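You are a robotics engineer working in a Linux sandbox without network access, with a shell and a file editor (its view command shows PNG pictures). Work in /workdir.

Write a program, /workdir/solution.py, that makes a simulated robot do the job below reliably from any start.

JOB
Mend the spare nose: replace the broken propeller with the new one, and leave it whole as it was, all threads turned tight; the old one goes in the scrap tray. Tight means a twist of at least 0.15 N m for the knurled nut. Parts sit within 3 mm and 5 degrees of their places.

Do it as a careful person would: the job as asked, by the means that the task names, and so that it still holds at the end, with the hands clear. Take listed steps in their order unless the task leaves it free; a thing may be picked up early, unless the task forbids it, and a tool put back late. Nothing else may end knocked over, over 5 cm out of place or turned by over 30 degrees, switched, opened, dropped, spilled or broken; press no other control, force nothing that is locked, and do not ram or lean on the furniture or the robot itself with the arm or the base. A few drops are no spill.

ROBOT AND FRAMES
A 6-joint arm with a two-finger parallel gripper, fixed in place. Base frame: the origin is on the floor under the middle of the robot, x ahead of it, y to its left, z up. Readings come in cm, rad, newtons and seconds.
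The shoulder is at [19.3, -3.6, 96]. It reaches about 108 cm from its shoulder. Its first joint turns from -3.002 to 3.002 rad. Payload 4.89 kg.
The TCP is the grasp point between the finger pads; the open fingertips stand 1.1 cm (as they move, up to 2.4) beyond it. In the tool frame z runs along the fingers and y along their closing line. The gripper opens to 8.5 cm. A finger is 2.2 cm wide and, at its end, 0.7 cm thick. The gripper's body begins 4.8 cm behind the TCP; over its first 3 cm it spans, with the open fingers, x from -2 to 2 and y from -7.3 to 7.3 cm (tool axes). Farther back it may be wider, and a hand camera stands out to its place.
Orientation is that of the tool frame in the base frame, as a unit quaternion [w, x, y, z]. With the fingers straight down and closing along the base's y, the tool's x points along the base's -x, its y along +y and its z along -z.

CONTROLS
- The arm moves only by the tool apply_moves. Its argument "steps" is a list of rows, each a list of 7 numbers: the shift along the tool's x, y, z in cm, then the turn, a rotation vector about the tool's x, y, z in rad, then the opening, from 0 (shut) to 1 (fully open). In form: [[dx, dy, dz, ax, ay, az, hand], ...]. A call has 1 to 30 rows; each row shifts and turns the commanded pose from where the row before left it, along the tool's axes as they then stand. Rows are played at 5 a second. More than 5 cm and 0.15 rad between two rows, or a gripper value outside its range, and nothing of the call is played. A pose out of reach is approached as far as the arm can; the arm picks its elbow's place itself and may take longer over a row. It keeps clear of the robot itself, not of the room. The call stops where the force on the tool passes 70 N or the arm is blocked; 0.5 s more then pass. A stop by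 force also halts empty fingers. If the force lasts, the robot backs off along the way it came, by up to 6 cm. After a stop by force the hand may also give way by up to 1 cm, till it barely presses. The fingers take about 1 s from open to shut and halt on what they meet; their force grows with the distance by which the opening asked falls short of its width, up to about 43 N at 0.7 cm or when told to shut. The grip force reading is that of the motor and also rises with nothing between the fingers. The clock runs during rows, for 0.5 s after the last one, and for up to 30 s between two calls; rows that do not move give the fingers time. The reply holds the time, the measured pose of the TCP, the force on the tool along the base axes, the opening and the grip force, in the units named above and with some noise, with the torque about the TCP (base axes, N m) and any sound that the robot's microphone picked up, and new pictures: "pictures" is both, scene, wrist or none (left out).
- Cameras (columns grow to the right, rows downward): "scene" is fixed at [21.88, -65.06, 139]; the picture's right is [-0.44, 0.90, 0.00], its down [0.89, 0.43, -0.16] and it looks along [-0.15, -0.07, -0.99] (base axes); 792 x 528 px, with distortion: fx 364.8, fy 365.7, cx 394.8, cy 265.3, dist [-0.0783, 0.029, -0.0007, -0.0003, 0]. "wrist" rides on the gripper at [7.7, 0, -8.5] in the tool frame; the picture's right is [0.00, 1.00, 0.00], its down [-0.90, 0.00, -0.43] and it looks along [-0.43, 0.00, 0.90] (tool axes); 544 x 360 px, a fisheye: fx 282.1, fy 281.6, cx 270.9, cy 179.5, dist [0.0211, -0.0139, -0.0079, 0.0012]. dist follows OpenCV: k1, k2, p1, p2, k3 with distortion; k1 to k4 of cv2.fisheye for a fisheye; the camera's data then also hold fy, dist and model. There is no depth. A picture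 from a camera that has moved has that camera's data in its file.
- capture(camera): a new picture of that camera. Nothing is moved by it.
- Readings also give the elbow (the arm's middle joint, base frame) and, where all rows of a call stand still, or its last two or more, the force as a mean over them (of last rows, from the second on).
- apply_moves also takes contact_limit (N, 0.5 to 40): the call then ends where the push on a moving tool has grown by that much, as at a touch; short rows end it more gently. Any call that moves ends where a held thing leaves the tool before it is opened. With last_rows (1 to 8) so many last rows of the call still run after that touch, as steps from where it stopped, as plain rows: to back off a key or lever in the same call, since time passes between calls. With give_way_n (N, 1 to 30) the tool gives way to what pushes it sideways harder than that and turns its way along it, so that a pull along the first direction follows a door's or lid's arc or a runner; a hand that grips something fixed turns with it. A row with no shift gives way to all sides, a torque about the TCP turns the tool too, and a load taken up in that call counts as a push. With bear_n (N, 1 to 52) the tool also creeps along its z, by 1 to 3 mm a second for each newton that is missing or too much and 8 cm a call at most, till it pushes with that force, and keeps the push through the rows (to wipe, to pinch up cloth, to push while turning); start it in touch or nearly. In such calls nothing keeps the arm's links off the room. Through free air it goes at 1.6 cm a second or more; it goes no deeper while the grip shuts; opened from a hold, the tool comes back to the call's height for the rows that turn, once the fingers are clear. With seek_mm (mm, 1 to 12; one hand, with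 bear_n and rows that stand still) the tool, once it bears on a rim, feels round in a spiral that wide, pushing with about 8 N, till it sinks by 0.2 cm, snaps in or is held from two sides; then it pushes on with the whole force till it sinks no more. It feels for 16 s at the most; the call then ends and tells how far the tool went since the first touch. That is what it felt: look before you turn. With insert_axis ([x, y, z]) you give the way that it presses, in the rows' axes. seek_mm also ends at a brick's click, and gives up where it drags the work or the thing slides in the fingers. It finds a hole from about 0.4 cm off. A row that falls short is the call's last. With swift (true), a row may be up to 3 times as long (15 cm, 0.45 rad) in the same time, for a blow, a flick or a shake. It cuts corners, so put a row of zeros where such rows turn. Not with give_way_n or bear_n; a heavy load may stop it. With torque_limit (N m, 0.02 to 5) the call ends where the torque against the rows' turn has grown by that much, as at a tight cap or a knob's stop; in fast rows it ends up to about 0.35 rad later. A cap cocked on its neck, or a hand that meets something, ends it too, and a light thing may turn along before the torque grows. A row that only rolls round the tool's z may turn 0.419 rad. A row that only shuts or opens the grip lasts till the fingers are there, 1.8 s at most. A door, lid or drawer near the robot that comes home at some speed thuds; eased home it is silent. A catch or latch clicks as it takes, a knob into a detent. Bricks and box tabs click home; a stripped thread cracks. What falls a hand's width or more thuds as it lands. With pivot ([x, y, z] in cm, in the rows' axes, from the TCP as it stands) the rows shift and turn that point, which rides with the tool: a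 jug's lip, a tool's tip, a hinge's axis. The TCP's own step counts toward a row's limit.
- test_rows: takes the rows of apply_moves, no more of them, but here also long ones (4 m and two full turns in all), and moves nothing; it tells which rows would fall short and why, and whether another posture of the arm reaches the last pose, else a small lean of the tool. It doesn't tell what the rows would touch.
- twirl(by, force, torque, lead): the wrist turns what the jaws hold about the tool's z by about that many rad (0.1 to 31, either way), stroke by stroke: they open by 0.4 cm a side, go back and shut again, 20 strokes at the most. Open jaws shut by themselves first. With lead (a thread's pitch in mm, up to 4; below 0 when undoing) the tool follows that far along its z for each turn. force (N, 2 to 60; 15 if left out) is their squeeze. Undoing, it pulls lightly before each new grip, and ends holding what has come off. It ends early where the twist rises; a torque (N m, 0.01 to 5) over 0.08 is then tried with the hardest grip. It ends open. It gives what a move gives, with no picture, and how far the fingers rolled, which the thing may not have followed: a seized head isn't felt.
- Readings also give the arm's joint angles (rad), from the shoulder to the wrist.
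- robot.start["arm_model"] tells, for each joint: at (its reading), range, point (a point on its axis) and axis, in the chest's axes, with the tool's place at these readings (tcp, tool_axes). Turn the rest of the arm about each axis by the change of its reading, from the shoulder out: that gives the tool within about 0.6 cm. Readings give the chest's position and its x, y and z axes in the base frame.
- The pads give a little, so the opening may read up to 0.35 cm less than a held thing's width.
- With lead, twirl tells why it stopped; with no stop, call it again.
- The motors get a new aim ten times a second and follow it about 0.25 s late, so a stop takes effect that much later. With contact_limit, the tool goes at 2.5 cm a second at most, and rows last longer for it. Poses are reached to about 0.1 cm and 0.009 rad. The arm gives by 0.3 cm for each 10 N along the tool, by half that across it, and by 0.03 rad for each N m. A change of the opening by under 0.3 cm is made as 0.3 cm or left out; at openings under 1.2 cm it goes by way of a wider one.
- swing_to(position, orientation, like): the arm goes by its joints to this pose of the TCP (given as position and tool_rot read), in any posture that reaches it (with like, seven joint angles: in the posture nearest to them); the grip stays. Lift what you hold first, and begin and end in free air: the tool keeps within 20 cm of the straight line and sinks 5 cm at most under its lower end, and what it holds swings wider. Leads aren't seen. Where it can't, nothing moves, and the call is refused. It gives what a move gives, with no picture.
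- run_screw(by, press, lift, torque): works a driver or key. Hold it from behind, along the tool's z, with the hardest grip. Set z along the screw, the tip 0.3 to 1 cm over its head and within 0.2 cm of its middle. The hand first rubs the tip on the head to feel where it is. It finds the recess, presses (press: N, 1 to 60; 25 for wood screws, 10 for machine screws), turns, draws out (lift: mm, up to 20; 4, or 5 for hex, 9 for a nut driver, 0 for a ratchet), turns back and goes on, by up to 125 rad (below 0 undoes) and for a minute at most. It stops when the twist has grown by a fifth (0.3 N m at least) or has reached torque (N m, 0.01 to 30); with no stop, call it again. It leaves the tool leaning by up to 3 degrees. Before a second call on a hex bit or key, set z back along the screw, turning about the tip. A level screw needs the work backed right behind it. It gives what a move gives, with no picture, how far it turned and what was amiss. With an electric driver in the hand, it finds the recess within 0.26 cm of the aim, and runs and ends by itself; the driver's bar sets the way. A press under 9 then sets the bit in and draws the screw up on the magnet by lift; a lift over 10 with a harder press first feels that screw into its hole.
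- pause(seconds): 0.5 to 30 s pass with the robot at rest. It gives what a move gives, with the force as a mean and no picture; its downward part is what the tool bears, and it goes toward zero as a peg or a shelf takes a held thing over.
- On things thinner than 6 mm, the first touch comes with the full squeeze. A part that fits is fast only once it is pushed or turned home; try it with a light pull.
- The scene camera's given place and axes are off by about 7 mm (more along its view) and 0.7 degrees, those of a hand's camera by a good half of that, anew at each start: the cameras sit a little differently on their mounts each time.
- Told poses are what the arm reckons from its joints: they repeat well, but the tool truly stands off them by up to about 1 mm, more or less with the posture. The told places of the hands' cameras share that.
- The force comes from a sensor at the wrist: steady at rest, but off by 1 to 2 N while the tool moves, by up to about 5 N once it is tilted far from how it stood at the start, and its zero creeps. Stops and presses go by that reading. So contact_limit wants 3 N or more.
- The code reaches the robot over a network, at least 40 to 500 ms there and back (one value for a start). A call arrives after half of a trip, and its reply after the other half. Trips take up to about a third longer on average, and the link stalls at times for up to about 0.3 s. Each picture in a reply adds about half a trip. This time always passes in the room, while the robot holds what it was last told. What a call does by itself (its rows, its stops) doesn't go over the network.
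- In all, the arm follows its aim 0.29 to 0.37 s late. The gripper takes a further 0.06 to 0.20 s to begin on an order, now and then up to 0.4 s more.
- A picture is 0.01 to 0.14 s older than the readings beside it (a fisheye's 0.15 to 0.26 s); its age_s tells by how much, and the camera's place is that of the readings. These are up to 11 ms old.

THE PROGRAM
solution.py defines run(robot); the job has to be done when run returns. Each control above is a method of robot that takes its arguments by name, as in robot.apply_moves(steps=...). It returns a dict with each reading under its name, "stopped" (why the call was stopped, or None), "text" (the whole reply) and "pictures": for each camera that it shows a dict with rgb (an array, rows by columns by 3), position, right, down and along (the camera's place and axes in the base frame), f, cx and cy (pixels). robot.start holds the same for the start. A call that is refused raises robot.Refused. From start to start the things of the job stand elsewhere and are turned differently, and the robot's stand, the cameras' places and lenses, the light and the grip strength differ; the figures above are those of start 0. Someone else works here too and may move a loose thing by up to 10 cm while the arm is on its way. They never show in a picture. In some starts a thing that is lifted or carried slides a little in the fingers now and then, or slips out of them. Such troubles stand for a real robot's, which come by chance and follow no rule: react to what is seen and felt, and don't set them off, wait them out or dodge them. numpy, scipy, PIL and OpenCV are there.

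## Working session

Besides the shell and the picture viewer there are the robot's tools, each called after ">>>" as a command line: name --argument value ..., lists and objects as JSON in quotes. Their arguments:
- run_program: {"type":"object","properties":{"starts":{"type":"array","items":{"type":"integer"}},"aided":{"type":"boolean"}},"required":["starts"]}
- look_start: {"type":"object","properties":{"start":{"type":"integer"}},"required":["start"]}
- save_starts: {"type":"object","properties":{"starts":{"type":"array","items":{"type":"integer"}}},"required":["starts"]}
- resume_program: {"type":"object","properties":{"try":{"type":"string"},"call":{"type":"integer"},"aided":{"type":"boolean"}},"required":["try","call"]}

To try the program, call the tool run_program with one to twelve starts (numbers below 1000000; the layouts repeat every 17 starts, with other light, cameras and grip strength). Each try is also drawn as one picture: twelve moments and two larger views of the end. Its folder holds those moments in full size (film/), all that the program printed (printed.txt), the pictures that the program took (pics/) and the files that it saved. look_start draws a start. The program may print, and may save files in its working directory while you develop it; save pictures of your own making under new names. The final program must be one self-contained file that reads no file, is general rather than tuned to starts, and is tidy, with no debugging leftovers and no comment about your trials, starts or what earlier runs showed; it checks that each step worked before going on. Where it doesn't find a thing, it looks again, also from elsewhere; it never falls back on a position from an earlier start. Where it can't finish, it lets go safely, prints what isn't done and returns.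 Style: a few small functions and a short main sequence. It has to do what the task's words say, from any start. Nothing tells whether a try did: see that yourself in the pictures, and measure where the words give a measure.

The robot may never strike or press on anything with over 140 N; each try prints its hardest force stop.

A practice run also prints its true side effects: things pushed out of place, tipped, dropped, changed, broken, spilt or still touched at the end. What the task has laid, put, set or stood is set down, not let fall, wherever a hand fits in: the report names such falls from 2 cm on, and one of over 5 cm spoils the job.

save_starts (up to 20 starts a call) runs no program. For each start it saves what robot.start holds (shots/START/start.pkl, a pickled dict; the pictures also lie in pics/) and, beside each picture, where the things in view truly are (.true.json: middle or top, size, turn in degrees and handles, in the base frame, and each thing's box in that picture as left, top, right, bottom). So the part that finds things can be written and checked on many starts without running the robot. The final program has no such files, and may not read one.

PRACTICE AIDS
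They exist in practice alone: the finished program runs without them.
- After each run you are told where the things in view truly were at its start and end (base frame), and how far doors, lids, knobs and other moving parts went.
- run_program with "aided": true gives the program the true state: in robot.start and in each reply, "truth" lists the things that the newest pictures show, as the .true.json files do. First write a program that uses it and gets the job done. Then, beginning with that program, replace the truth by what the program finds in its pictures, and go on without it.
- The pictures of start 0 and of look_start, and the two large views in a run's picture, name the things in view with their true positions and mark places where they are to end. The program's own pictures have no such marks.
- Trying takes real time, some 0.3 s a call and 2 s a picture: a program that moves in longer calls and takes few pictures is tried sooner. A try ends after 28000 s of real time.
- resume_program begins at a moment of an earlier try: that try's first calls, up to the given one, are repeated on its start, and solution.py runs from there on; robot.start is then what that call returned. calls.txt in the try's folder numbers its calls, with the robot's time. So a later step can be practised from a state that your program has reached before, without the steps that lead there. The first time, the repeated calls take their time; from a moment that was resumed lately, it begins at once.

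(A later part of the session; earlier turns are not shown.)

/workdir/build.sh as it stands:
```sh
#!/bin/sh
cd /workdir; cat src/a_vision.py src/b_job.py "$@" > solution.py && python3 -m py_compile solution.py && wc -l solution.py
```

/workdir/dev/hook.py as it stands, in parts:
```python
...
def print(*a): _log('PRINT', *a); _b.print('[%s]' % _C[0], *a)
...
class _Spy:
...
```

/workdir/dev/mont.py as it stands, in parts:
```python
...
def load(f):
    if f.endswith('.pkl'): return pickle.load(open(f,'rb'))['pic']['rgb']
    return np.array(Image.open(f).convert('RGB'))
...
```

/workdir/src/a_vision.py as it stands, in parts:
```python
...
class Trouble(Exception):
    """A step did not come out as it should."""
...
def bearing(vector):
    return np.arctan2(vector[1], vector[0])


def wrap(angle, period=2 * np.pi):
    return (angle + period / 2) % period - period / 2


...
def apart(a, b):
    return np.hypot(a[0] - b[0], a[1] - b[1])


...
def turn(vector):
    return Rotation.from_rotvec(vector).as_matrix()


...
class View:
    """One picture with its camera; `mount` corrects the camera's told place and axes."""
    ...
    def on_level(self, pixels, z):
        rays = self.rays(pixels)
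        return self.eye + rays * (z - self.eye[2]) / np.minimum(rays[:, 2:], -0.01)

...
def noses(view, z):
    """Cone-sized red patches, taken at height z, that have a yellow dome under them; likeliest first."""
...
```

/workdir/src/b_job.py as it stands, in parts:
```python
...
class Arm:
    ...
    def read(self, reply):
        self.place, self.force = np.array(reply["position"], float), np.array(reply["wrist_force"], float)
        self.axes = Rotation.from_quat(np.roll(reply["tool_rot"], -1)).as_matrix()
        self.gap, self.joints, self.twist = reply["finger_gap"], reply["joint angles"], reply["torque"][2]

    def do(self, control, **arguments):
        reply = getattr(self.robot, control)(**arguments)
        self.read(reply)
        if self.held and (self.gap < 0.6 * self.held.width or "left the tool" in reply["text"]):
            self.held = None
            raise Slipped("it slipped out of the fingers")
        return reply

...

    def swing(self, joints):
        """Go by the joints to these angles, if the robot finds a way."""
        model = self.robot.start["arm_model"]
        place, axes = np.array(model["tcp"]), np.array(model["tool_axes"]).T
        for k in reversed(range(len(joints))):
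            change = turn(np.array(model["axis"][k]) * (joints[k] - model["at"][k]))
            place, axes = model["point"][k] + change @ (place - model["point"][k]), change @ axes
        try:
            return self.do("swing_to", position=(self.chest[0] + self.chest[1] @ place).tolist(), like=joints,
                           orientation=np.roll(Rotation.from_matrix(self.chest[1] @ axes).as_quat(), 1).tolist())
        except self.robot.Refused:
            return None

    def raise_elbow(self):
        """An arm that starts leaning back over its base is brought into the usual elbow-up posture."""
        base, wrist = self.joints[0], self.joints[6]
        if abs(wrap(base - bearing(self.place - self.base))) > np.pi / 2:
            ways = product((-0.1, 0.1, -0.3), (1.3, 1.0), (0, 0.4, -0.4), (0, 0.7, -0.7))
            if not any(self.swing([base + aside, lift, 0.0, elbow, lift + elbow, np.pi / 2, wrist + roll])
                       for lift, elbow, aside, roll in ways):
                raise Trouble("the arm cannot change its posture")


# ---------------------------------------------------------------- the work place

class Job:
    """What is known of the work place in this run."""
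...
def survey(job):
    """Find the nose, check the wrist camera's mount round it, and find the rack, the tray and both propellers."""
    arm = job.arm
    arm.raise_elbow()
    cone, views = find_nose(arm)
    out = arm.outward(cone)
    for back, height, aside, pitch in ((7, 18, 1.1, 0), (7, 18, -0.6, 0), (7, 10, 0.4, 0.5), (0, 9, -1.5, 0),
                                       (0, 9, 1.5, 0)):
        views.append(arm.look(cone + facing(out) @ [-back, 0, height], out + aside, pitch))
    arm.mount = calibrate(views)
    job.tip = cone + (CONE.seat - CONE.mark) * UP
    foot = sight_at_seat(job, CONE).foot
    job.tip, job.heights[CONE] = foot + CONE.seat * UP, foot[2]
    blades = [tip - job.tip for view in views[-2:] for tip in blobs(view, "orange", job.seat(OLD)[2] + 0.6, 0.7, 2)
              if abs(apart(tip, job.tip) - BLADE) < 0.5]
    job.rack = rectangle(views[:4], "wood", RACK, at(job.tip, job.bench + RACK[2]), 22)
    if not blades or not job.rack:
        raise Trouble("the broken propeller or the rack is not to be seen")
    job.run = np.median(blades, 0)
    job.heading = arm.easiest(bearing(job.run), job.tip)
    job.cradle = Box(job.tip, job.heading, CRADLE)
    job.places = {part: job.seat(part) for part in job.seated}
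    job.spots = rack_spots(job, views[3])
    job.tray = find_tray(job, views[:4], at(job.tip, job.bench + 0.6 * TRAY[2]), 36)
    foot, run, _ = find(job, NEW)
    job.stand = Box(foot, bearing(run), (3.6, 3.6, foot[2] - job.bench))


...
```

View /tmp/v.png

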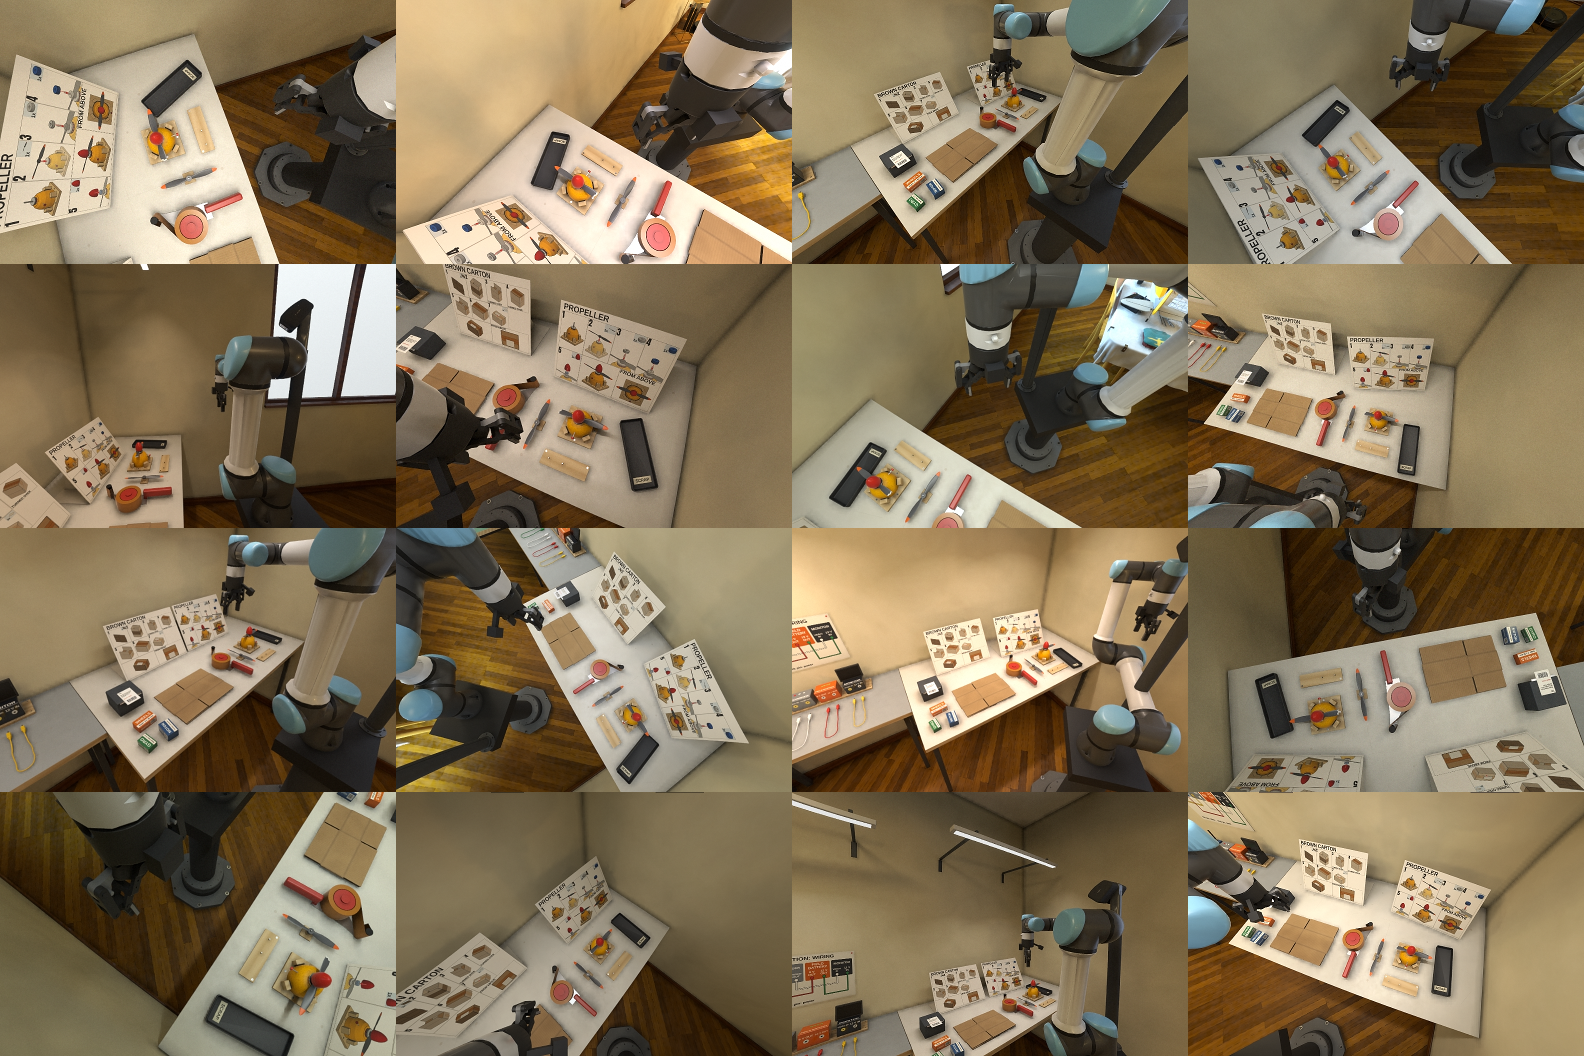

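>>> save_starts --starts '[125,126,127,128,129,130,131,132,133,134,135,136,137,138,139,140,141,142,143,144]'

```text
shots/125: start.pkl, pics/000_scene.true.json, pics/000_wrist.true.json
shots/126: start.pkl, pics/000_scene.true.json, pics/000_wrist.true.json
shots/127: start.pkl, pics/000_scene.true.json, pics/000_wrist.true.json
shots/128: start.pkl, pics/000_scene.true.json, pics/000_wrist.true.json
shots/129: start.pkl, pics/000_scene.true.json, pics/000_wrist.true.json
shots/130: start.pkl, pics/000_scene.true.json, pics/000_wrist.true.json
shots/131: start.pkl, pics/000_scene.true.json, pics/000_wrist.true.json
shots/132: start.pkl, pics/000_scene.true.json, pics/000_wrist.true.json
shots/133: start.pkl, pics/000_scene.true.json, pics/000_wrist.true.json
shots/134: start.pkl, pics/000_scene.true.json, pics/000_wrist.true.json
shots/135: start.pkl, pics/000_scene.true.json, pics/000_wrist.true.json
shots/136: start.pkl, pics/000_scene.true.json, pics/000_wrist.true.json
shots/137: start.pkl, pics/000_scene.true.json, pics/000_wrist.true.json
shots/138: start.pkl, pics/000_scene.true.json, pics/000_wrist.true.json
shots/139: start.pkl, pics/000_scene.true.json, pics/000_wrist.true.json
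shots/140: start.pkl, pics/000_scene.true.json, pics/000_wrist.true.json
shots/141: start.pkl, pics/000_scene.true.json, pics/000_wrist.true.json
shots/142: start.pkl, pics/000_scene.true.json, pics/000_wrist.true.json
shots/143: start.pkl, pics/000_scene.true.json, pics/000_wrist.true.json
shots/144: start.pkl, pics/000_scene.true.json, pics/000_wrist.true.json
```

>>> save_starts --starts '[145,146,147,148,149,150,151,152,153,154,155,156,157,158,159,160,161,162,163,164]'

```text
shots/145: start.pkl, pics/000_scene.true.json, pics/000_wrist.true.json
shots/146: start.pkl, pics/000_scene.true.json, pics/000_wrist.true.json
shots/147: start.pkl, pics/000_scene.true.json, pics/000_wrist.true.json
shots/148: start.pkl, pics/000_scene.true.json, pics/000_wrist.true.json
shots/149: start.pkl, pics/000_scene.true.json, pics/000_wrist.true.json
shots/150: start.pkl, pics/000_scene.true.json, pics/000_wrist.true.json
shots/151: start.pkl, pics/000_scene.true.json, pics/000_wrist.true.json
shots/152: start.pkl, pics/000_scene.true.json, pics/000_wrist.true.json
shots/153: start.pkl, pics/000_scene.true.json, pics/000_wrist.true.json
shots/154: start.pkl, pics/000_scene.true.json, pics/000_wrist.true.json
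shots/155: start.pkl, pics/000_scene.true.json, pics/000_wrist.true.json
shots/156: start.pkl, pics/000_scene.true.json, pics/000_wrist.true.json
shots/157: start.pkl, pics/000_scene.true.json, pics/000_wrist.true.json
shots/158: start.pkl, pics/000_scene.true.json, pics/000_wrist.true.json
shots/159: start.pkl, pics/000_scene.true.json, pics/000_wrist.true.json
shots/160: start.pkl, pics/000_scene.true.json, pics/000_wrist.true.json
shots/161: start.pkl, pics/000_scene.true.json, pics/000_wrist.true.json
shots/162: start.pkl, pics/000_scene.true.json, pics/000_wrist.true.json
shots/163: start.pkl, pics/000_scene.true.json, pics/000_wrist.true.json
shots/164: start.pkl, pics/000_scene.true.json, pics/000_wrist.true.json
```

>>> save_starts --starts '[165,166,167,168,169,170,171,172,173,174,175,176,177,178,179,180,181,182,183,184]'

```text
shots/165: start.pkl, pics/000_scene.true.json, pics/000_wrist.true.json
shots/166: start.pkl, pics/000_scene.true.json, pics/000_wrist.true.json
shots/167: start.pkl, pics/000_scene.true.json, pics/000_wrist.true.json
shots/168: start.pkl, pics/000_scene.true.json, pics/000_wrist.true.json
shots/169: start.pkl, pics/000_scene.true.json, pics/000_wrist.true.json
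shots/170: start.pkl, pics/000_scene.true.json, pics/000_wrist.true.json
shots/171: start.pkl, pics/000_scene.true.json, pics/000_wrist.true.json
shots/172: start.pkl, pics/000_scene.true.json, pics/000_wrist.true.json
shots/173: start.pkl, pics/000_scene.true.json, pics/000_wrist.true.json
shots/174: start.pkl, pics/000_scene.true.json, pics/000_wrist.true.json
shots/175: start.pkl, pics/000_scene.true.json, pics/000_wrist.true.json
shots/176: start.pkl, pics/000_scene.true.json, pics/000_wrist.true.json
shots/177: start.pkl, pics/000_scene.true.json, pics/000_wrist.true.json
shots/178: start.pkl, pics/000_scene.true.json, pics/000_wrist.true.json
shots/179: start.pkl, pics/000_scene.true.json, pics/000_wrist.true.json
shots/180: start.pkl, pics/000_scene.true.json, pics/000_wrist.true.json
shots/181: start.pkl, pics/000_scene.true.json, pics/000_wrist.true.json
shots/182: start.pkl, pics/000_scene.true.json, pics/000_wrist.true.json
shots/183: start.pkl, pics/000_scene.true.json, pics/000_wrist.true.json
shots/184: start.pkl, pics/000_scene.true.json, pics/000_wrist.true.json
```

>>> save_starts --starts '[185,186,187,188,189,190,191,192,193,194,195,196,197,198,199,200,201,202,203,204]'

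```text
shots/185: start.pkl, pics/000_scene.true.json, pics/000_wrist.true.json
shots/186: start.pkl, pics/000_scene.true.json, pics/000_wrist.true.json
shots/187: start.pkl, pics/000_scene.true.json, pics/000_wrist.true.json
shots/188: start.pkl, pics/000_scene.true.json, pics/000_wrist.true.json
shots/189: start.pkl, pics/000_scene.true.json, pics/000_wrist.true.json
shots/190: start.pkl, pics/000_scene.true.json, pics/000_wrist.true.json
shots/191: start.pkl, pics/000_scene.true.json, pics/000_wrist.true.json
shots/192: start.pkl, pics/000_scene.true.json, pics/000_wrist.true.json
shots/193: start.pkl, pics/000_scene.true.json, pics/000_wrist.true.json
shots/194: start.pkl, pics/000_scene.true.json, pics/000_wrist.true.json
shots/195: start.pkl, pics/000_scene.true.json, pics/000_wrist.true.json
shots/196: start.pkl, pics/000_scene.true.json, pics/000_wrist.true.json
shots/197: start.pkl, pics/000_scene.true.json, pics/000_wrist.true.json
shots/198: start.pkl, pics/000_scene.true.json, pics/000_wrist.true.json
shots/199: start.pkl, pics/000_scene.true.json, pics/000_wrist.true.json
shots/200: start.pkl, pics/000_scene.true.json, pics/000_wrist.true.json
shots/201: start.pkl, pics/000_scene.true.json, pics/000_wrist.true.json
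shots/202: start.pkl, pics/000_scene.true.json, pics/000_wrist.true.json
shots/203: start.pkl, pics/000_scene.true.json, pics/000_wrist.true.json
shots/204: start.pkl, pics/000_scene.true.json, pics/000_wrist.true.json
```

```bash
cd /workdir; cat > /tmp/post.py <<'E'
import pickle,glob,sys,json,numpy as np
sys.path.insert(0,'/workdir')
import os; os.chdir('/tmp')
exec(open('/workdir/src/a_vision.py').read())
np.set_printoptions(precision=2,suppress=True,linewidth=200)
J=[];blind=[]
for d in sorted(glob.glob('/workdir/shots/*'),key=lambda s:int(s.split('/')[-1])):
    s=pickle.load(open(d+'/start.pkl','rb'))
    j=np.array(s['joint angles']); m=s['arm_model']
    base=np.array(s['chest position'])+np.array(s['chest axes']).T@np.array(m['point'][0])
    p=np.array(s['position'])
    b=np.arctan2(p[1]-base[1],p[0]-base[0])
    flip=abs(wrap(j[0]-b))>np.pi/2
    n=int(d.split('/')[-1])
    if flip or j[0]<-1.86 or j[0]>-0.45 or abs(j[5]-1.57)>0.05 or abs(base[2]-96)>0.5 or not 1.2<j[3]<2: print(n,n%17,'FLIP' if flip else '    ',j,p,base)
    if not flip: J.append(j)
    t=json.load(open(d+'/pics/000_scene.true.json'))
    t=t if isinstance(t,list) else t.get('things',t)
    c=[x for x in t if 'cone' in x['name']]
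    g=noses(View(s['pictures']['scene']),87)
    if not g or not c or apart(g[0],c[0]['centre'])>6: blind.append((n,len(g),bool(c), [round(apart(x,c[0]['centre']),1) for x in g] if c else None))
print(np.min(J,0),np.max(J,0),len(J)); print(blind)
s=pickle.load(open('/workdir/shots/124/start.pkl','rb')); v=View(s['pictures']['scene'])
print(v.on_level([(285,335),(290,200),(293,100)],0), v.on_level([(480,70),(700,40)],75))
E
python3 /tmp/post.py
```

```text
10 10 FLIP [ 1.52 -1.4   0.    1.23 -0.17  1.57  1.52] [ -9.47 -37.61 117.6 ] [ 6.   -0.01 96.  ]
107 5 FLIP [ 1.33 -1.4   0.    1.2  -0.2   1.57  1.33] [-16.5  -35.12 117.59] [ 6.    0.01 96.  ]
124 5 FLIP [ 1.38 -1.4   0.    1.21 -0.19  1.57  1.38] [-14.79 -35.9  117.57] [ 6.    0.01 96.  ]
125 6 FLIP [ 1.38 -1.4   0.    1.21 -0.19  1.57  1.38] [-14.59 -35.9  117.62] [ 6.01 -0.   95.99]
128 9      [-1.95 -0.03  0.    1.79  1.76  1.57 -1.95] [  0.89 -48.69 106.9 ] [ 6.    0.02 95.99]
136 0      [-1.95  0.73  0.    0.72  1.45  1.57 -1.95] [-10.09 -76.92 107.89] [ 6.01 -0.01 96.02]
141 5      [-1.98  0.22  0.    1.44  1.66  1.57 -1.98] [ -4.65 -58.94 109.82] [ 6.   -0.   95.99]
142 6      [-1.88  0.13  0.    1.45  1.58  1.57 -1.88] [  2.32 -56.01 113.65] [ 6.    0.01 96.  ]
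143 7      [-0.35 -0.    0.    1.71  1.71  1.57 -0.35] [ 56.42  -4.34 109.1 ] [ 6.    0.01 96.01]
147 11      [-2.09  0.91  0.    0.18  1.09  1.57 -2.09] [-21.36 -74.56 116.01] [ 6.01 -0.   96.01]
149 13 FLIP [ 1.2  -1.39  0.    1.18 -0.22  1.57  1.2 ] [-21.23 -32.51 117.6 ] [ 6.   -0.01 96.02]
152 16      [-0.43  0.05  0.    1.63  1.68  1.57 -0.43] [ 57.93  -9.22 109.93] [ 5.99  0.01 96.  ]
156 3      [-2.    0.15  0.    1.43  1.59  1.57 -2.  ] [ -4.86 -56.22 113.29] [ 5.99 -0.   95.99]
158 5 FLIP [ 1.52 -1.4   0.    1.23 -0.17  1.57  1.52] [ -9.41 -37.75 117.57] [ 5.99 -0.   96.  ]
159 6 FLIP [ 1.41 -1.4   0.    1.21 -0.18  1.57  1.41] [-13.48 -36.45 117.53] [ 6.01  0.01 96.01]
162 9 FLIP [ 1.4  -1.4   0.    1.21 -0.18  1.57  1.4 ] [-13.84 -36.28 117.57] [ 6.01 -0.   96.  ]
172 2      [-0.41 -0.02  0.    1.75  1.74  1.57 -0.41] [ 55.36  -6.58 107.77] [ 6.01  0.   95.99]
179 9      [-2.14  0.81  0.    0.48  1.29  1.57 -2.14] [-25.05 -73.43 111.72] [ 6.01 -0.   95.99]
181 11 FLIP [ 1.35 -1.4   0.    1.2  -0.2   1.57  1.34] [-15.88 -35.39 117.63] [ 6.   -0.   96.01]
185 15      [-2.27  0.92  0.    0.21  1.13  1.57 -2.27] [-34.62 -69.39 114.18] [ 6.01  0.01 96.  ]
188 1 FLIP [ 1.56 -1.4   0.    1.24 -0.16  1.57  1.56] [ -7.86 -37.99 117.6 ] [ 6.    0.01 96.  ]
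193 6      [-2.32  0.99  0.    0.06  1.05  1.57 -2.32] [-38.51 -67.39 114.49] [ 6.   -0.   96.01]
196 9      [-1.88  0.13  0.    1.55  1.68  1.57 -1.88] [  2.39 -55.99 109.6 ] [ 6.01  0.   95.99]
198 11      [-1.97  0.76  0.    0.59  1.35  1.57 -1.97] [-11.84 -76.68 111.01] [ 6. -0. 96.]
199 12      [-0.31 -0.01  0.    1.75  1.74  1.57 -0.31] [ 56.02  -1.87 107.67] [ 6.  0. 96.]
200 13 FLIP [ 1.47 -1.4   0.    1.23 -0.17  1.57  1.47] [-11.31 -37.14 117.58] [ 6.01  0.01 96.  ]
201 14 FLIP [ 1.46 -1.4   0.    1.22 -0.18  1.57  1.46] [-11.65 -37.01 117.61] [ 6.01 -0.   96.  ]
[-2.32 -0.3   0.    0.06  1.05  1.57 -2.32] [-0.31  0.99  0.    1.96  1.76  1.57 -0.31] 87
[(188, 1, True, [np.float64(6.0)])]
[[ -31.43  -67.88    0.  ]
 [ -83.19  -15.3     0.  ]
 [-136.32   36.55    0.  ]] [[-20.46  46.22  75.  ]
 [ 33.08 114.34  75.  ]]
```

```bash
cd /workdir; python3 - <<'E'
p='src/b_job.py'
s=open(p).read()
a=s.index("    def swing(self, joints):"); b=s.index("# ---------------------------------------------------------------- the work place")
new='''    def swing(self, joints):
        """Go by the joints to these angles."""
        model = self.robot.start["arm_model"]
        place, axes = np.array(model["tcp"]), np.array(model["tool_axes"]).T
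        for k in reversed(range(len(joints))):
            change = turn(np.array(model["axis"][k]) * (joints[k] - model["at"][k]))
            place, axes = model["point"][k] + change @ (place - model["point"][k]), change @ axes
        place, axes = self.chest[0] + self.chest[1] @ place, Rotation.from_matrix(self.chest[1] @ axes)
        self.do("swing_to", position=place.tolist(), orientation=np.roll(axes.as_quat(), 1).tolist(), like=joints)
        if not np.allclose(self.joints, joints, atol=0.2):
            raise Trouble("the arm cannot change its posture")

    def unfold(self):
        """An arm that leans back over its base is turned clear of the robot's mast, then brought over to the front."""
        base, *rest = self.joints
        if abs(wrap(base - bearing(self.place - self.base))) > np.pi / 2:
            for joints in ([base / 2, *rest], [-0.3, *rest], [-0.3, -0.1, 0.0, 1.3, 1.2, np.pi / 2, rest[-1]]):
                self.swing(joints)


'''
s=s[:a]+new+s[b:]
s=s.replace("arm.raise_elbow()","arm.unfold()")
open(p,'w').write(s)
E
cat > dev/plan_start.py <<'E'

def run(robot):
    job = Job(_Spy(robot))
    try:
        survey(job)
        print('surveyed', job.tip, job.heading, job.tray[:2], job.rack[:2], job.stand[:2])
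    except (Trouble, robot.Refused) as t:
        print('FAILED', t)
E
./build.sh dev/hook.py dev/plan_start.py
```

```text
1007 solution.py
```

>>> run_program --starts '[124,149,158,188,147,179,185,193,141,156,198,199]' --aided true

```text
start 124: the program ran to its end; ended at 59 s after 32 calls; force stops 0; side effects: none; picture: runs/040_start124/film.png
truly, at the start (base frame, cm): new propeller middle [31.0, -53.7, 76.5], turned -45.0 degrees; spinner cone middle [24.0, -67.8, 86.8], turned -135.0 degrees; broken propeller middle [23.0, -68.8, 83.9], turned -135.0 degrees; scrap tray top [6.9, -82.3, 74.4], turned -107.0 degrees
truly, at the end (base frame, cm): new propeller middle [31.0, -53.7, 76.5], turned -45.0 degrees; spinner cone middle [24.0, -67.8, 86.8], turned -135.0 degrees; broken propeller middle [23.0, -68.8, 83.9], turned -135.0 degrees; scrap tray top [6.9, -82.3, 74.4], turned -107.0 degrees; red tape gun middle [40.8, -44.4, 76.9], turned -43.0 degrees; propeller leaflet middle [39.7, -86.8, 87.3], turned -138.0 degrees; brown carton right wall middle [52.2, -28.9, 74.4], turned to 2.0 degrees (shut 90.0, open 0.0); brown carton right top flap middle [57.6, -34.3, 74.4], turned to -0.0 degrees (shut 90.0, open 0.0); brown carton right bottom flap middle [46.9, -23.6, 74.4], turned to -0.0 degrees (shut 90.0, open 0.0); brown carton back wall middle [54.2, -27.0, 75.0], turned to 178.0 degrees (shut 90.0, open 0.0); brown carton back top flap middle [59.8, -32.6, 75.0], turned to 0.0 degrees (shut 90.0, open 0.0); brown carton back bottom flap middle [48.6, -21.4, 75.0], turned to 0.0 degrees (shut 90.0, open 0.0); scrap tray middle [6.9, -82.3, 75.3], turned -107.0 degrees
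truly, parts that move: brown carton right wall turns from 90 (shut) to 0 (open) degrees: 2 at the start, 2 to 2 on the way, 2 at the end; brown carton right top flap turns from 90 (shut) to 0 (open) degrees: -0 at the start, -0 to -0 on the way, -0 at the end; brown carton right bottom flap turns from 90 (shut) to 0 (open) degrees: -0 at the start, -0 to -0 on the way, -0 at the end; brown carton back wall turns from 90 (shut) to 0 (open) degrees: 178 at the start, 178 to 178 on the way, 178 at the end; brown carton back top flap turns from 90 (shut) to 0 (open) degrees: 0 at the start, 0 to 0 on the way, 0 at the end; brown carton back bottom flap turns from 90 (shut) to 0 (open) degrees: 0 at the start, 0 to 0 on the way, 0 at the end
[32] surveyed [ 23.93 -67.73  86.8 ] -2.3584913343617897 (array([  6.93, -82.23,  75.36]), np.float64(2.827433388230814)) (array([ 13.68, -57.48,  74.6 ]), np.float64(0.7853981633974483)) (array([ 31.01, -53.6 ,  75.86]), np.float64(-0.7878417843339903))

start 149: the program ran to its end; ended at 68 s after 32 calls; force stops 0; side effects: none; picture: runs/040_start149/film.png
truly, at the start (base frame, cm): new propeller middle [24.0, -60.7, 76.5], turned -45.0 degrees; spinner cone middle [16.9, -74.9, 86.8], turned -135.0 degrees; broken propeller middle [15.9, -75.8, 83.9], turned -135.0 degrees; scrap tray top [-2.5, -84.4, 74.4], turned -139.0 degrees
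truly, at the end (base frame, cm): new propeller middle [24.0, -60.7, 76.5], turned -45.0 degrees; spinner cone middle [16.9, -74.9, 86.8], turned -135.0 degrees; broken propeller middle [15.9, -75.8, 83.9], turned -135.0 degrees; scrap tray top [-2.5, -84.4, 74.4], turned -139.0 degrees; red tape gun middle [33.7, -51.5, 76.9], turned -43.0 degrees; brown carton right wall middle [45.2, -36.0, 74.4], turned to 2.0 degrees (shut 90.0, open 0.0); brown carton right top flap middle [50.5, -41.3, 74.4], turned to -0.0 degrees (shut 90.0, open 0.0); brown carton right bottom flap middle [39.9, -30.7, 74.4], turned to -0.0 degrees (shut 90.0, open 0.0); brown carton back wall middle [47.1, -34.1, 75.0], turned to 178.0 degrees (shut 90.0, open 0.0); brown carton back top flap middle [52.7, -39.6, 75.0], turned to 0.0 degrees (shut 90.0, open 0.0); scrap tray middle [-2.5, -84.4, 75.3], turned -139.0 degrees; propeller leaflet middle [26.5, -100.0, 87.3], turned -135.0 degrees; brown carton back bottom flap middle [41.5, -28.5, 75.0], turned to 0.0 degrees (shut 90.0, open 0.0)
truly, parts that move: brown carton right wall turns from 90 (shut) to 0 (open) degrees: 2 at the start, 2 to 2 on the way, 2 at the end; brown carton right top flap turns from 90 (shut) to 0 (open) degrees: -0 at the start, -0 to -0 on the way, -0 at the end; brown carton right bottom flap turns from 90 (shut) to 0 (open) degrees: -0 at the start, -0 to -0 on the way, -0 at the end; brown carton back wall turns from 90 (shut) to 0 (open) degrees: 178 at the start, 178 to 178 on the way, 178 at the end; brown carton back top flap turns from 90 (shut) to 0 (open) degrees: 0 at the start, 0 to 0 on the way, 0 at the end; brown carton back bottom flap turns from 90 (shut) to 0 (open) degrees: 0 at the start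, 0 to 0 on the way, 0 at the end
[32] surveyed [ 16.88 -74.75  86.74] -2.355027889607843 (array([ -2.37, -84.5 ,  75.3 ]), np.float64(2.2776546738526)) (array([  6.63, -64.5 ,  74.54]), np.float64(0.7853981633974483)) (array([ 23.9 , -60.62,  75.8 ]), np.float64(-0.7859067368303012))

start 158: the program ran to its end; ended at 61 s after 28 calls; force stops 0; side effects: none; picture: runs/040_start158/film.png
truly, at the start (base frame, cm): new propeller middle [31.0, -53.7, 76.5], turned -45.0 degrees; spinner cone middle [24.0, -67.8, 86.8], turned -135.0 degrees; broken propeller middle [23.0, -68.8, 83.9], turned -135.0 degrees; scrap tray top [6.9, -82.3, 74.4], turned -107.0 degrees
truly, at the end (base frame, cm): new propeller middle [31.0, -53.7, 76.5], turned -45.0 degrees; spinner cone middle [24.0, -67.8, 86.8], turned -135.0 degrees; broken propeller middle [23.0, -68.8, 83.9], turned -135.0 degrees; scrap tray top [6.9, -82.3, 74.4], turned -107.0 degrees; red tape gun middle [40.8, -44.4, 76.9], turned -43.0 degrees; propeller leaflet middle [39.7, -86.8, 87.3], turned -138.0 degrees; brown carton right wall middle [52.2, -28.9, 74.4], turned to 2.0 degrees (shut 90.0, open 0.0); brown carton right top flap middle [57.6, -34.3, 74.4], turned to -0.0 degrees (shut 90.0, open 0.0); brown carton right bottom flap middle [46.9, -23.6, 74.4], turned to -0.0 degrees (shut 90.0, open 0.0); brown carton back wall middle [54.2, -27.0, 75.0], turned to 178.0 degrees (shut 90.0, open 0.0); brown carton back top flap middle [59.8, -32.6, 75.0], turned to 0.0 degrees (shut 90.0, open 0.0); brown carton back bottom flap middle [48.6, -21.4, 75.0], turned to 0.0 degrees (shut 90.0, open 0.0); scrap tray middle [6.9, -82.3, 75.3], turned -107.0 degrees
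truly, parts that move: brown carton right wall turns from 90 (shut) to 0 (open) degrees: 2 at the start, 2 to 2 on the way, 2 at the end; brown carton right top flap turns from 90 (shut) to 0 (open) degrees: -0 at the start, -0 to -0 on the way, -0 at the end; brown carton right bottom flap turns from 90 (shut) to 0 (open) degrees: -0 at the start, -0 to -0 on the way, -0 at the end; brown carton back wall turns from 90 (shut) to 0 (open) degrees: 178 at the start, 178 to 178 on the way, 178 at the end; brown carton back top flap turns from 90 (shut) to 0 (open) degrees: 0 at the start, 0 to 0 on the way, 0 at the end; brown carton back bottom flap turns from 90 (shut) to 0 (open) degrees: 0 at the start, 0 to 0 on the way, 0 at the end
[28] surveyed [ 23.98 -67.86  86.92] -2.358199231194032 (array([  6.73, -82.36,  75.48]), np.float64(2.853613327010729)) (array([ 13.73, -57.61,  74.72]), np.float64(0.7853981633974483)) (array([ 31.02, -53.71,  75.97]), np.float64(-0.7864990953648675))

start 188: the program ran to its end; ended at 62 s after 28 calls; force stops 0; side effects: none; picture: runs/040_start188/film.png
truly, at the start (base frame, cm): new propeller middle [31.0, -53.7, 76.5], turned -45.0 degrees; spinner cone middle [24.0, -67.8, 86.8], turned -135.0 degrees; broken propeller middle [23.0, -68.8, 83.9], turned -135.0 degrees; scrap tray top [9.8, -77.5, 74.4], turned -114.0 degrees
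truly, at the end (base frame, cm): new propeller middle [31.0, -53.7, 76.5], turned -45.0 degrees; spinner cone middle [24.0, -67.8, 86.8], turned -135.0 degrees; broken propeller middle [23.0, -68.8, 83.9], turned -135.0 degrees; scrap tray top [9.8, -77.5, 74.4], turned -114.0 degrees; red tape gun middle [40.8, -44.4, 76.9], turned -43.0 degrees; propeller leaflet middle [43.2, -86.0, 87.3], turned -136.0 degrees; scrap tray middle [9.8, -77.5, 75.3], turned -114.0 degrees; brown carton right wall middle [52.2, -28.9, 74.4], turned to 2.0 degrees (shut 90.0, open 0.0); brown carton right top flap middle [57.6, -34.3, 74.4], turned to -0.0 degrees (shut 90.0, open 0.0); brown carton right bottom flap middle [46.9, -23.6, 74.4], turned to -0.0 degrees (shut 90.0, open 0.0); brown carton back wall middle [54.2, -27.0, 75.0], turned to 178.0 degrees (shut 90.0, open 0.0); brown carton back top flap middle [59.8, -32.6, 75.0], turned to 0.0 degrees (shut 90.0, open 0.0); brown carton back bottom flap middle [48.6, -21.4, 75.0], turned to 0.0 degrees (shut 90.0, open 0.0)
truly, parts that move: brown carton right wall turns from 90 (shut) to 0 (open) degrees: 2 at the start, 2 to 2 on the way, 2 at the end; brown carton right top flap turns from 90 (shut) to 0 (open) degrees: -0 at the start, -0 to -0 on the way, -0 at the end; brown carton right bottom flap turns from 90 (shut) to 0 (open) degrees: -0 at the start, -0 to -0 on the way, -0 at the end; brown carton back wall turns from 90 (shut) to 0 (open) degrees: 178 at the start, 178 to 178 on the way, 178 at the end; brown carton back top flap turns from 90 (shut) to 0 (open) degrees: 0 at the start, 0 to 0 on the way, 0 at the end; brown carton back bottom flap turns from 90 (shut) to 0 (open) degrees: 0 at the start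, 0 to 0 on the way, 0 at the end
[28] surveyed [ 23.84 -67.89  86.92] -2.356137957343801 (array([  9.84, -77.64,  75.48]), np.float64(2.722713633111154)) (array([ 13.59, -57.64,  74.72]), np.float64(0.7853981633974483)) (array([ 30.9 , -53.76,  75.89]), np.float64(-0.7855632554310806))

start 147: the program ran to its end; ended at 63 s after 37 calls; force stops 0; side effects: none; picture: runs/040_start147/film.png
truly, at the start (base frame, cm): new propeller middle [31.0, -67.8, 76.5], turned -45.0 degrees; spinner cone middle [24.0, -82.0, 86.8], turned -135.0 degrees; broken propeller middle [23.0, -82.9, 83.9], turned -135.0 degrees; scrap tray top [4.9, -90.6, 74.4], turned -124.0 degrees
truly, at the end (base frame, cm): new propeller middle [31.0, -67.8, 76.5], turned -45.0 degrees; spinner cone middle [24.0, -82.0, 86.8], turned -135.0 degrees; broken propeller middle [23.0, -82.9, 83.9], turned -135.0 degrees; scrap tray top [4.9, -90.6, 74.4], turned -124.0 degrees; red tape gun middle [40.8, -58.6, 76.9], turned -43.0 degrees; brown carton right wall middle [52.2, -43.1, 74.4], turned to 2.0 degrees (shut 90.0, open 0.0); brown carton right top flap middle [57.6, -48.4, 74.4], turned to -0.0 degrees (shut 90.0, open 0.0); propeller leaflet middle [32.6, -105.7, 87.3], turned -146.0 degrees; brown carton right bottom flap middle [46.9, -37.8, 74.4], turned to -0.0 degrees (shut 90.0, open 0.0); scrap tray middle [4.9, -90.6, 75.3], turned -124.0 degrees; brown carton back wall middle [54.2, -41.1, 75.0], turned to 178.0 degrees (shut 90.0, open 0.0); brown carton back top flap middle [59.8, -46.7, 75.0], turned to 0.0 degrees (shut 90.0, open 0.0); brown carton back bottom flap middle [48.6, -35.5, 75.0], turned to 0.0 degrees (shut 90.0, open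 0.0)
truly, parts that move: brown carton right wall turns from 90 (shut) to 0 (open) degrees: 2 at the start, 2 to 2 on the way, 2 at the end; brown carton right top flap turns from 90 (shut) to 0 (open) degrees: -0 at the start, -0 to -0 on the way, -0 at the end; brown carton right bottom flap turns from 90 (shut) to 0 (open) degrees: -0 at the start, -0 to -0 on the way, -0 at the end; brown carton back wall turns from 90 (shut) to 0 (open) degrees: 178 at the start, 178 to 178 on the way, 178 at the end; brown carton back top flap turns from 90 (shut) to 0 (open) degrees: 0 at the start, 0 to 0 on the way, 0 at the end; brown carton back bottom flap turns from 90 (shut) to 0 (open) degrees: 0 at the start, 0 to 0 on the way, 0 at the end
[37] surveyed [ 23.97 -81.84  86.7 ] -2.3575985056500377 (array([  4.97, -90.59,  75.26]), np.float64(2.5394540616517496)) (array([ 13.72, -71.59,  74.5 ]), np.float64(0.7853981633974483)) (array([ 30.99, -67.68,  75.82]), np.float64(-0.7826866288386778))

start 179: the program ran to its end; ended at 57 s after 37 calls; force stops 0; side effects: none; picture: runs/040_start179/film.png
truly, at the start (base frame, cm): new propeller middle [27.5, -71.4, 76.5], turned -45.0 degrees; spinner cone middle [20.4, -85.5, 86.8], turned -135.0 degrees; broken propeller middle [19.5, -86.4, 83.9], turned -135.0 degrees; scrap tray top [1.2, -92.2, 74.4], turned -120.0 degrees
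truly, at the end (base frame, cm): new propeller middle [27.5, -71.4, 76.5], turned -45.0 degrees; spinner cone middle [20.4, -85.5, 86.8], turned -135.0 degrees; broken propeller middle [19.5, -86.4, 83.9], turned -135.0 degrees; scrap tray top [1.2, -92.2, 74.4], turned -120.0 degrees; red tape gun middle [37.2, -62.1, 76.9], turned -43.0 degrees; propeller leaflet middle [36.4, -106.8, 87.3], turned -151.0 degrees; brown carton right wall middle [48.7, -46.6, 74.4], turned to 2.0 degrees (shut 90.0, open 0.0); brown carton right top flap middle [54.0, -51.9, 74.4], turned to -0.0 degrees (shut 90.0, open 0.0); scrap tray middle [1.2, -92.2, 75.3], turned -120.0 degrees; brown carton right bottom flap middle [43.4, -41.3, 74.4], turned to -0.0 degrees (shut 90.0, open 0.0); brown carton back wall middle [50.7, -44.7, 75.0], turned to 178.0 degrees (shut 90.0, open 0.0); brown carton back top flap middle [56.3, -50.3, 75.0], turned to 0.0 degrees (shut 90.0, open 0.0); brown carton back bottom flap middle [45.1, -39.1, 75.0], turned to 0.0 degrees (shut 90.0, open 0.0)
truly, parts that move: brown carton right wall turns from 90 (shut) to 0 (open) degrees: 2 at the start, 2 to 2 on the way, 2 at the end; brown carton right top flap turns from 90 (shut) to 0 (open) degrees: -0 at the start, -0 to -0 on the way, -0 at the end; brown carton right bottom flap turns from 90 (shut) to 0 (open) degrees: -0 at the start, -0 to -0 on the way, -0 at the end; brown carton back wall turns from 90 (shut) to 0 (open) degrees: 178 at the start, 178 to 178 on the way, 178 at the end; brown carton back top flap turns from 90 (shut) to 0 (open) degrees: 0 at the start, 0 to 0 on the way, 0 at the end; brown carton back bottom flap turns from 90 (shut) to 0 (open) degrees: 0 at the start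, 0 to 0 on the way, 0 at the end
[37] surveyed [ 20.53 -85.44  86.75] -2.3571349694358945 (array([  1.03, -92.19,  75.31]), np.float64(2.6179938779914944)) (array([ 10.28, -75.19,  74.55]), np.float64(0.7853981633974483)) (array([ 27.54, -71.32,  75.79]), np.float64(-0.7832620839360733))

start 185: the program ran to its end; ended at 5 s after 6 calls; force stops 0; side effects: none; picture: runs/040_start185/film.png
truly, at the start (base frame, cm): new propeller middle [27.5, -71.4, 76.5], turned -45.0 degrees; spinner cone middle [20.4, -85.5, 86.8], turned -135.0 degrees; broken propeller middle [19.5, -86.4, 83.9], turned -135.0 degrees; scrap tray top [6.9, -97.5, 74.4], turned -130.0 degrees
truly, at the end (base frame, cm): new propeller middle [27.5, -71.4, 76.5], turned -45.0 degrees; spinner cone middle [20.4, -85.5, 86.8], turned -135.0 degrees; broken propeller middle [19.5, -86.4, 83.9], turned -135.0 degrees; scrap tray top [6.9, -97.5, 74.4], turned -130.0 degrees
[6] FAILED the arm did not get there

start 193: the program ran to its end; ended at 3 s after 6 calls; force stops 0; side effects: none; picture: runs/040_start193/film.png
truly, at the start (base frame, cm): new propeller middle [27.5, -71.4, 76.5], turned -45.0 degrees; spinner cone middle [20.4, -85.5, 86.8], turned -135.0 degrees; broken propeller middle [19.5, -86.4, 83.9], turned -135.0 degrees; scrap tray top [12.5, -96.4, 74.4], turned -127.0 degrees
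truly, at the end (base frame, cm): new propeller middle [27.5, -71.4, 76.5], turned -45.0 degrees; spinner cone middle [20.4, -85.5, 86.8], turned -135.0 degrees; broken propeller middle [19.5, -86.4, 83.9], turned -135.0 degrees; scrap tray top [12.5, -96.4, 74.4], turned -127.0 degrees
[6] FAILED the arm did not get there

start 141: the program ran to its end; ended at 53 s after 29 calls; force stops 0; side effects: none; picture: runs/040_start141/film.png
truly, at the start (base frame, cm): new propeller middle [31.0, -53.7, 76.5], turned -45.0 degrees; spinner cone middle [24.0, -67.8, 86.8], turned -135.0 degrees; broken propeller middle [23.0, -68.8, 83.9], turned -135.0 degrees; scrap tray top [6.9, -82.3, 74.4], turned -107.0 degrees; scrap tray middle [6.9, -82.3, 75.3], turned -107.0 degrees
truly, at the end (base frame, cm): new propeller middle [31.0, -53.7, 76.5], turned -45.0 degrees; spinner cone middle [24.0, -67.8, 86.8], turned -135.0 degrees; broken propeller middle [23.0, -68.8, 83.9], turned -135.0 degrees; scrap tray top [6.9, -82.3, 74.4], turned -107.0 degrees; red tape gun middle [40.8, -44.4, 76.9], turned -43.0 degrees; propeller leaflet middle [39.7, -86.8, 87.3], turned -138.0 degrees; brown carton right wall middle [52.2, -28.9, 74.4], turned to 2.0 degrees (shut 90.0, open 0.0); brown carton right top flap middle [57.6, -34.3, 74.4], turned to -0.0 degrees (shut 90.0, open 0.0); brown carton right bottom flap middle [46.9, -23.6, 74.4], turned to -0.0 degrees (shut 90.0, open 0.0); brown carton back wall middle [54.2, -27.0, 75.0], turned to 178.0 degrees (shut 90.0, open 0.0); brown carton back top flap middle [59.8, -32.6, 75.0], turned to 0.0 degrees (shut 90.0, open 0.0); brown carton back bottom flap middle [48.6, -21.4, 75.0],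 turned to 0.0 degrees (shut 90.0, open 0.0); scrap tray middle [6.9, -82.3, 75.3], turned -107.0 degrees
truly, parts that move: brown carton right wall turns from 90 (shut) to 0 (open) degrees: 2 at the start, 2 to 2 on the way, 2 at the end; brown carton right top flap turns from 90 (shut) to 0 (open) degrees: -0 at the start, -0 to -0 on the way, -0 at the end; brown carton right bottom flap turns from 90 (shut) to 0 (open) degrees: -0 at the start, -0 to -0 on the way, -0 at the end; brown carton back wall turns from 90 (shut) to 0 (open) degrees: 178 at the start, 178 to 178 on the way, 178 at the end; brown carton back top flap turns from 90 (shut) to 0 (open) degrees: 0 at the start, 0 to 0 on the way, 0 at the end; brown carton back bottom flap turns from 90 (shut) to 0 (open) degrees: 0 at the start, 0 to 0 on the way, 0 at the end
[29] surveyed [ 24.12 -67.81  86.71] -2.3582103299094497 (array([  6.87, -82.56,  75.27]), np.float64(2.853613327010729)) (array([ 13.87, -57.56,  74.51]), np.float64(0.7853981633974483)) (array([ 31.13, -53.67,  75.78]), np.float64(-0.7860566617092749))

start 156: the program ran to its end; ended at 61 s after 37 calls; force stops 0; side effects: none; picture: runs/040_start156/film.png
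truly, at the start (base frame, cm): new propeller middle [27.5, -71.4, 76.5], turned -45.0 degrees; spinner cone middle [20.4, -85.5, 86.8], turned -135.0 degrees; broken propeller middle [19.5, -86.4, 83.9], turned -135.0 degrees; scrap tray top [-1.1, -94.4, 74.4], turned -124.0 degrees
truly, at the end (base frame, cm): new propeller middle [27.5, -71.4, 76.5], turned -45.0 degrees; spinner cone middle [20.4, -85.5, 86.8], turned -135.0 degrees; broken propeller middle [19.5, -86.4, 83.9], turned -135.0 degrees; red tape gun middle [37.2, -62.1, 76.9], turned -43.0 degrees; propeller leaflet middle [36.0, -103.8, 87.3], turned -133.0 degrees; brown carton right wall middle [48.7, -46.6, 74.4], turned to 2.0 degrees (shut 90.0, open 0.0); brown carton right top flap middle [54.0, -51.9, 74.4], turned to -0.0 degrees (shut 90.0, open 0.0); brown carton right bottom flap middle [43.4, -41.3, 74.4], turned to -0.0 degrees (shut 90.0, open 0.0); brown carton back wall middle [50.7, -44.7, 75.0], turned to 178.0 degrees (shut 90.0, open 0.0); brown carton back top flap middle [56.3, -50.3, 75.0], turned to 0.0 degrees (shut 90.0, open 0.0); brown carton back bottom flap middle [45.1, -39.1, 75.0], turned to 0.0 degrees (shut 90.0, open 0.0); scrap tray middle [-1.1, -94.4, 75.3], turned -124.0 degrees
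truly, parts that move: brown carton right wall turns from 90 (shut) to 0 (open) degrees: 2 at the start, 2 to 2 on the way, 2 at the end; brown carton right top flap turns from 90 (shut) to 0 (open) degrees: -0 at the start, -0 to -0 on the way, -0 at the end; brown carton right bottom flap turns from 90 (shut) to 0 (open) degrees: -0 at the start, -0 to -0 on the way, -0 at the end; brown carton back wall turns from 90 (shut) to 0 (open) degrees: 178 at the start, 178 to 178 on the way, 178 at the end; brown carton back top flap turns from 90 (shut) to 0 (open) degrees: 0 at the start, 0 to 0 on the way, 0 at the end; brown carton back bottom flap turns from 90 (shut) to 0 (open) degrees: 0 at the start, 0 to 0 on the way, 0 at the end
[37] surveyed [ 20.26 -85.45  86.92] -2.351920621307718 (array([ -1.24, -94.45,  75.48]), np.float64(2.5394540616517496)) (array([ 10.01, -75.2 ,  74.72]), np.float64(0.7853981633974483)) (array([ 27.34, -71.37,  75.97]), np.float64(-0.7864949018001705))

start 198: the program ran to its end; ended at 71 s after 46 calls; force stops 0; side effects: none; picture: runs/040_start198/film.png
truly, at the start (base frame, cm): new propeller middle [31.0, -67.8, 76.5], turned -45.0 degrees; spinner cone middle [24.0, -82.0, 86.8], turned -135.0 degrees; broken propeller middle [23.0, -82.9, 83.9], turned -135.0 degrees; scrap tray top [4.9, -90.6, 74.4], turned -124.0 degrees; scrap tray middle [4.9, -90.6, 75.3], turned -124.0 degrees
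truly, at the end (base frame, cm): new propeller middle [31.0, -67.8, 76.5], turned -45.0 degrees; spinner cone middle [24.0, -82.0, 86.8], turned -135.0 degrees; broken propeller middle [23.0, -82.9, 83.9], turned -135.0 degrees; scrap tray top [4.9, -90.6, 74.4], turned -124.0 degrees; red tape gun middle [40.8, -58.6, 76.9], turned -43.0 degrees; brown carton right top flap middle [57.6, -48.4, 74.4], turned to -0.0 degrees (shut 90.0, open 0.0); brown carton right bottom flap middle [46.9, -37.8, 74.4], turned to -0.0 degrees (shut 90.0, open 0.0); brown carton back wall middle [54.2, -41.1, 75.0], turned to 178.0 degrees (shut 90.0, open 0.0); brown carton back top flap middle [59.8, -46.7, 75.0], turned to 0.0 degrees (shut 90.0, open 0.0); propeller leaflet middle [32.6, -105.7, 87.3], turned -146.0 degrees; scrap tray middle [4.9, -90.6, 75.3], turned -124.0 degrees; brown carton back bottom flap middle [48.6, -35.5, 75.0], turned to 0.0 degrees (shut 90.0, open 0.0)
truly, parts that move: brown carton right top flap turns from 90 (shut) to 0 (open) degrees: -0 at the start, -0 to -0 on the way, -0 at the end; brown carton right wall turns from 90 (shut) to 0 (open) degrees: 2 at the start, 2 to 2 on the way, 2 at the end; brown carton right bottom flap turns from 90 (shut) to 0 (open) degrees: -0 at the start, -0 to -0 on the way, -0 at the end; brown carton back wall turns from 90 (shut) to 0 (open) degrees: 178 at the start, 178 to 178 on the way, 178 at the end; brown carton back bottom flap turns from 90 (shut) to 0 (open) degrees: 0 at the start, 0 to 0 on the way, 0 at the end; brown carton back top flap turns from 90 (shut) to 0 (open) degrees: 0 at the start, 0 to 0 on the way, 0 at the end
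[46] surveyed [ 24.06 -81.89  86.83] -2.3590166838469324 (array([  5.06, -90.64,  75.39]), np.float64(2.5394540616517496)) (array([ 13.81, -71.64,  74.63]), np.float64(0.7853981633974483)) (array([ 31.09, -67.76,  75.88]), np.float64(2.3560323143143926))

start 199: the program ran to its end; ended at 70 s after 38 calls; force stops 0; side effects: none; picture: runs/040_start199/film.png
truly, at the start (base frame, cm): new propeller middle [59.9, -31.0, 76.5], turned 0.0 degrees; spinner cone middle [64.9, -46.0, 86.8], turned -90.0 degrees; broken propeller middle [64.9, -47.4, 83.9], turned -90.0 degrees; scrap tray top [58.2, -65.8, 74.4], turned -84.0 degrees; brown carton back wall middle [57.4, 4.3, 75.0], turned to 178.0 degrees (shut 90.0, open 0.0); brown carton right wall middle [57.4, 1.5, 74.4], turned to 2.0 degrees (shut 90.0, open 0.0); brown carton back bottom flap middle [49.5, 4.3, 75.0], turned to 0.0 degrees (shut 90.0, open 0.0); brown carton right bottom flap middle [49.9, 1.5, 74.4], turned to -0.0 degrees (shut 90.0, open 0.0); brown carton back top flap middle [65.3, 4.3, 75.0], turned to 0.0 degrees (shut 90.0, open 0.0); red tape gun middle [60.3, -17.6, 76.9], turned 2.0 degrees; brown carton front bottom flap middle [49.5, 17.7, 74.2], turned to 0.0 degrees (shut 90.0, open 0.0); brown carton left wall middle [57.4, 20.5, 74.8], turned to 2.0 degrees (shut 90.0, open 0.0); brown carton front top flap middle [65.3, 17.7, 74.2], turned to 0.0 degrees (shut 90.0, open 0.0); brown carton left bottom flap middle [49.9, 20.5, 74.8], turned to 0.0 degrees (shut 90.0, open 0.0); brown carton left top flap middle [64.9, 20.5, 74.8], turned to 0.0 degrees (shut 90.0, open 0.0)
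truly, at the end (base frame, cm): new propeller middle [59.9, -31.0, 76.5], turned 0.0 degrees; spinner cone middle [64.9, -46.0, 86.8], turned -90.0 degrees; broken propeller middle [64.9, -47.4, 83.9], turned -90.0 degrees; scrap tray top [58.2, -65.8, 74.4], turned -84.0 degrees; red tape gun middle [60.3, -17.6, 76.9], turned 2.0 degrees; propeller leaflet middle [88.3, -51.5, 87.3], turned -80.0 degrees; brown carton right wall middle [57.4, 1.5, 74.4], turned to 2.0 degrees (shut 90.0, open 0.0); brown carton right top flap middle [64.9, 1.5, 74.4], turned to -0.0 degrees (shut 90.0, open 0.0); brown carton right bottom flap middle [49.9, 1.5, 74.4], turned to -0.0 degrees (shut 90.0, open 0.0); brown carton back wall middle [57.4, 4.3, 75.0], turned to 178.0 degrees (shut 90.0, open 0.0); brown carton back top flap middle [65.3, 4.3, 75.0], turned to 0.0 degrees (shut 90.0, open 0.0); scrap tray middle [58.2, -65.8, 75.3], turned -84.0 degrees; brown carton back bottom flap middle [49.5, 4.3, 75.0], turned to 0.0 degrees (shut 90.0, open 0.0)
truly, parts that move: brown carton back wall turns from 90 (shut) to 0 (open) degrees: 178 at the start, 178 to 178 on the way, 178 at the end; brown carton right wall turns from 90 (shut) to 0 (open) degrees: 2 at the start, 2 to 2 on the way, 2 at the end; brown carton back bottom flap turns from 90 (shut) to 0 (open) degrees: 0 at the start, 0 to 0 on the way, 0 at the end; brown carton right bottom flap turns from 90 (shut) to 0 (open) degrees: -0 at the start, -0 to -0 on the way, -0 at the end; brown carton back top flap turns from 90 (shut) to 0 (open) degrees: 0 at the start, 0 to 0 on the way, 0 at the end; brown carton front bottom flap turns from 90 (shut) to 0 (open) degrees: 0 at the start, 0 to 0 on the way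, 0 at the end; brown carton left wall turns from 90 (shut) to 0 (open) degrees: 2 at the start, 2 to 2 on the way, 2 at the end; brown carton front top flap turns from 90 (shut) to 0 (open) degrees: 0 at the start, 0 to 0 on the way, 0 at the end
[38] surveyed [ 64.83 -45.94  86.87] -1.5748577743041854 (array([ 58.08, -65.69,  75.43]), np.float64(0.10471975511965978)) (array([ 50.33, -45.94,  74.67]), np.float64(1.5707963267948966)) (array([ 59.8 , -30.98,  75.85]), np.float64(3.139956424818103))
```

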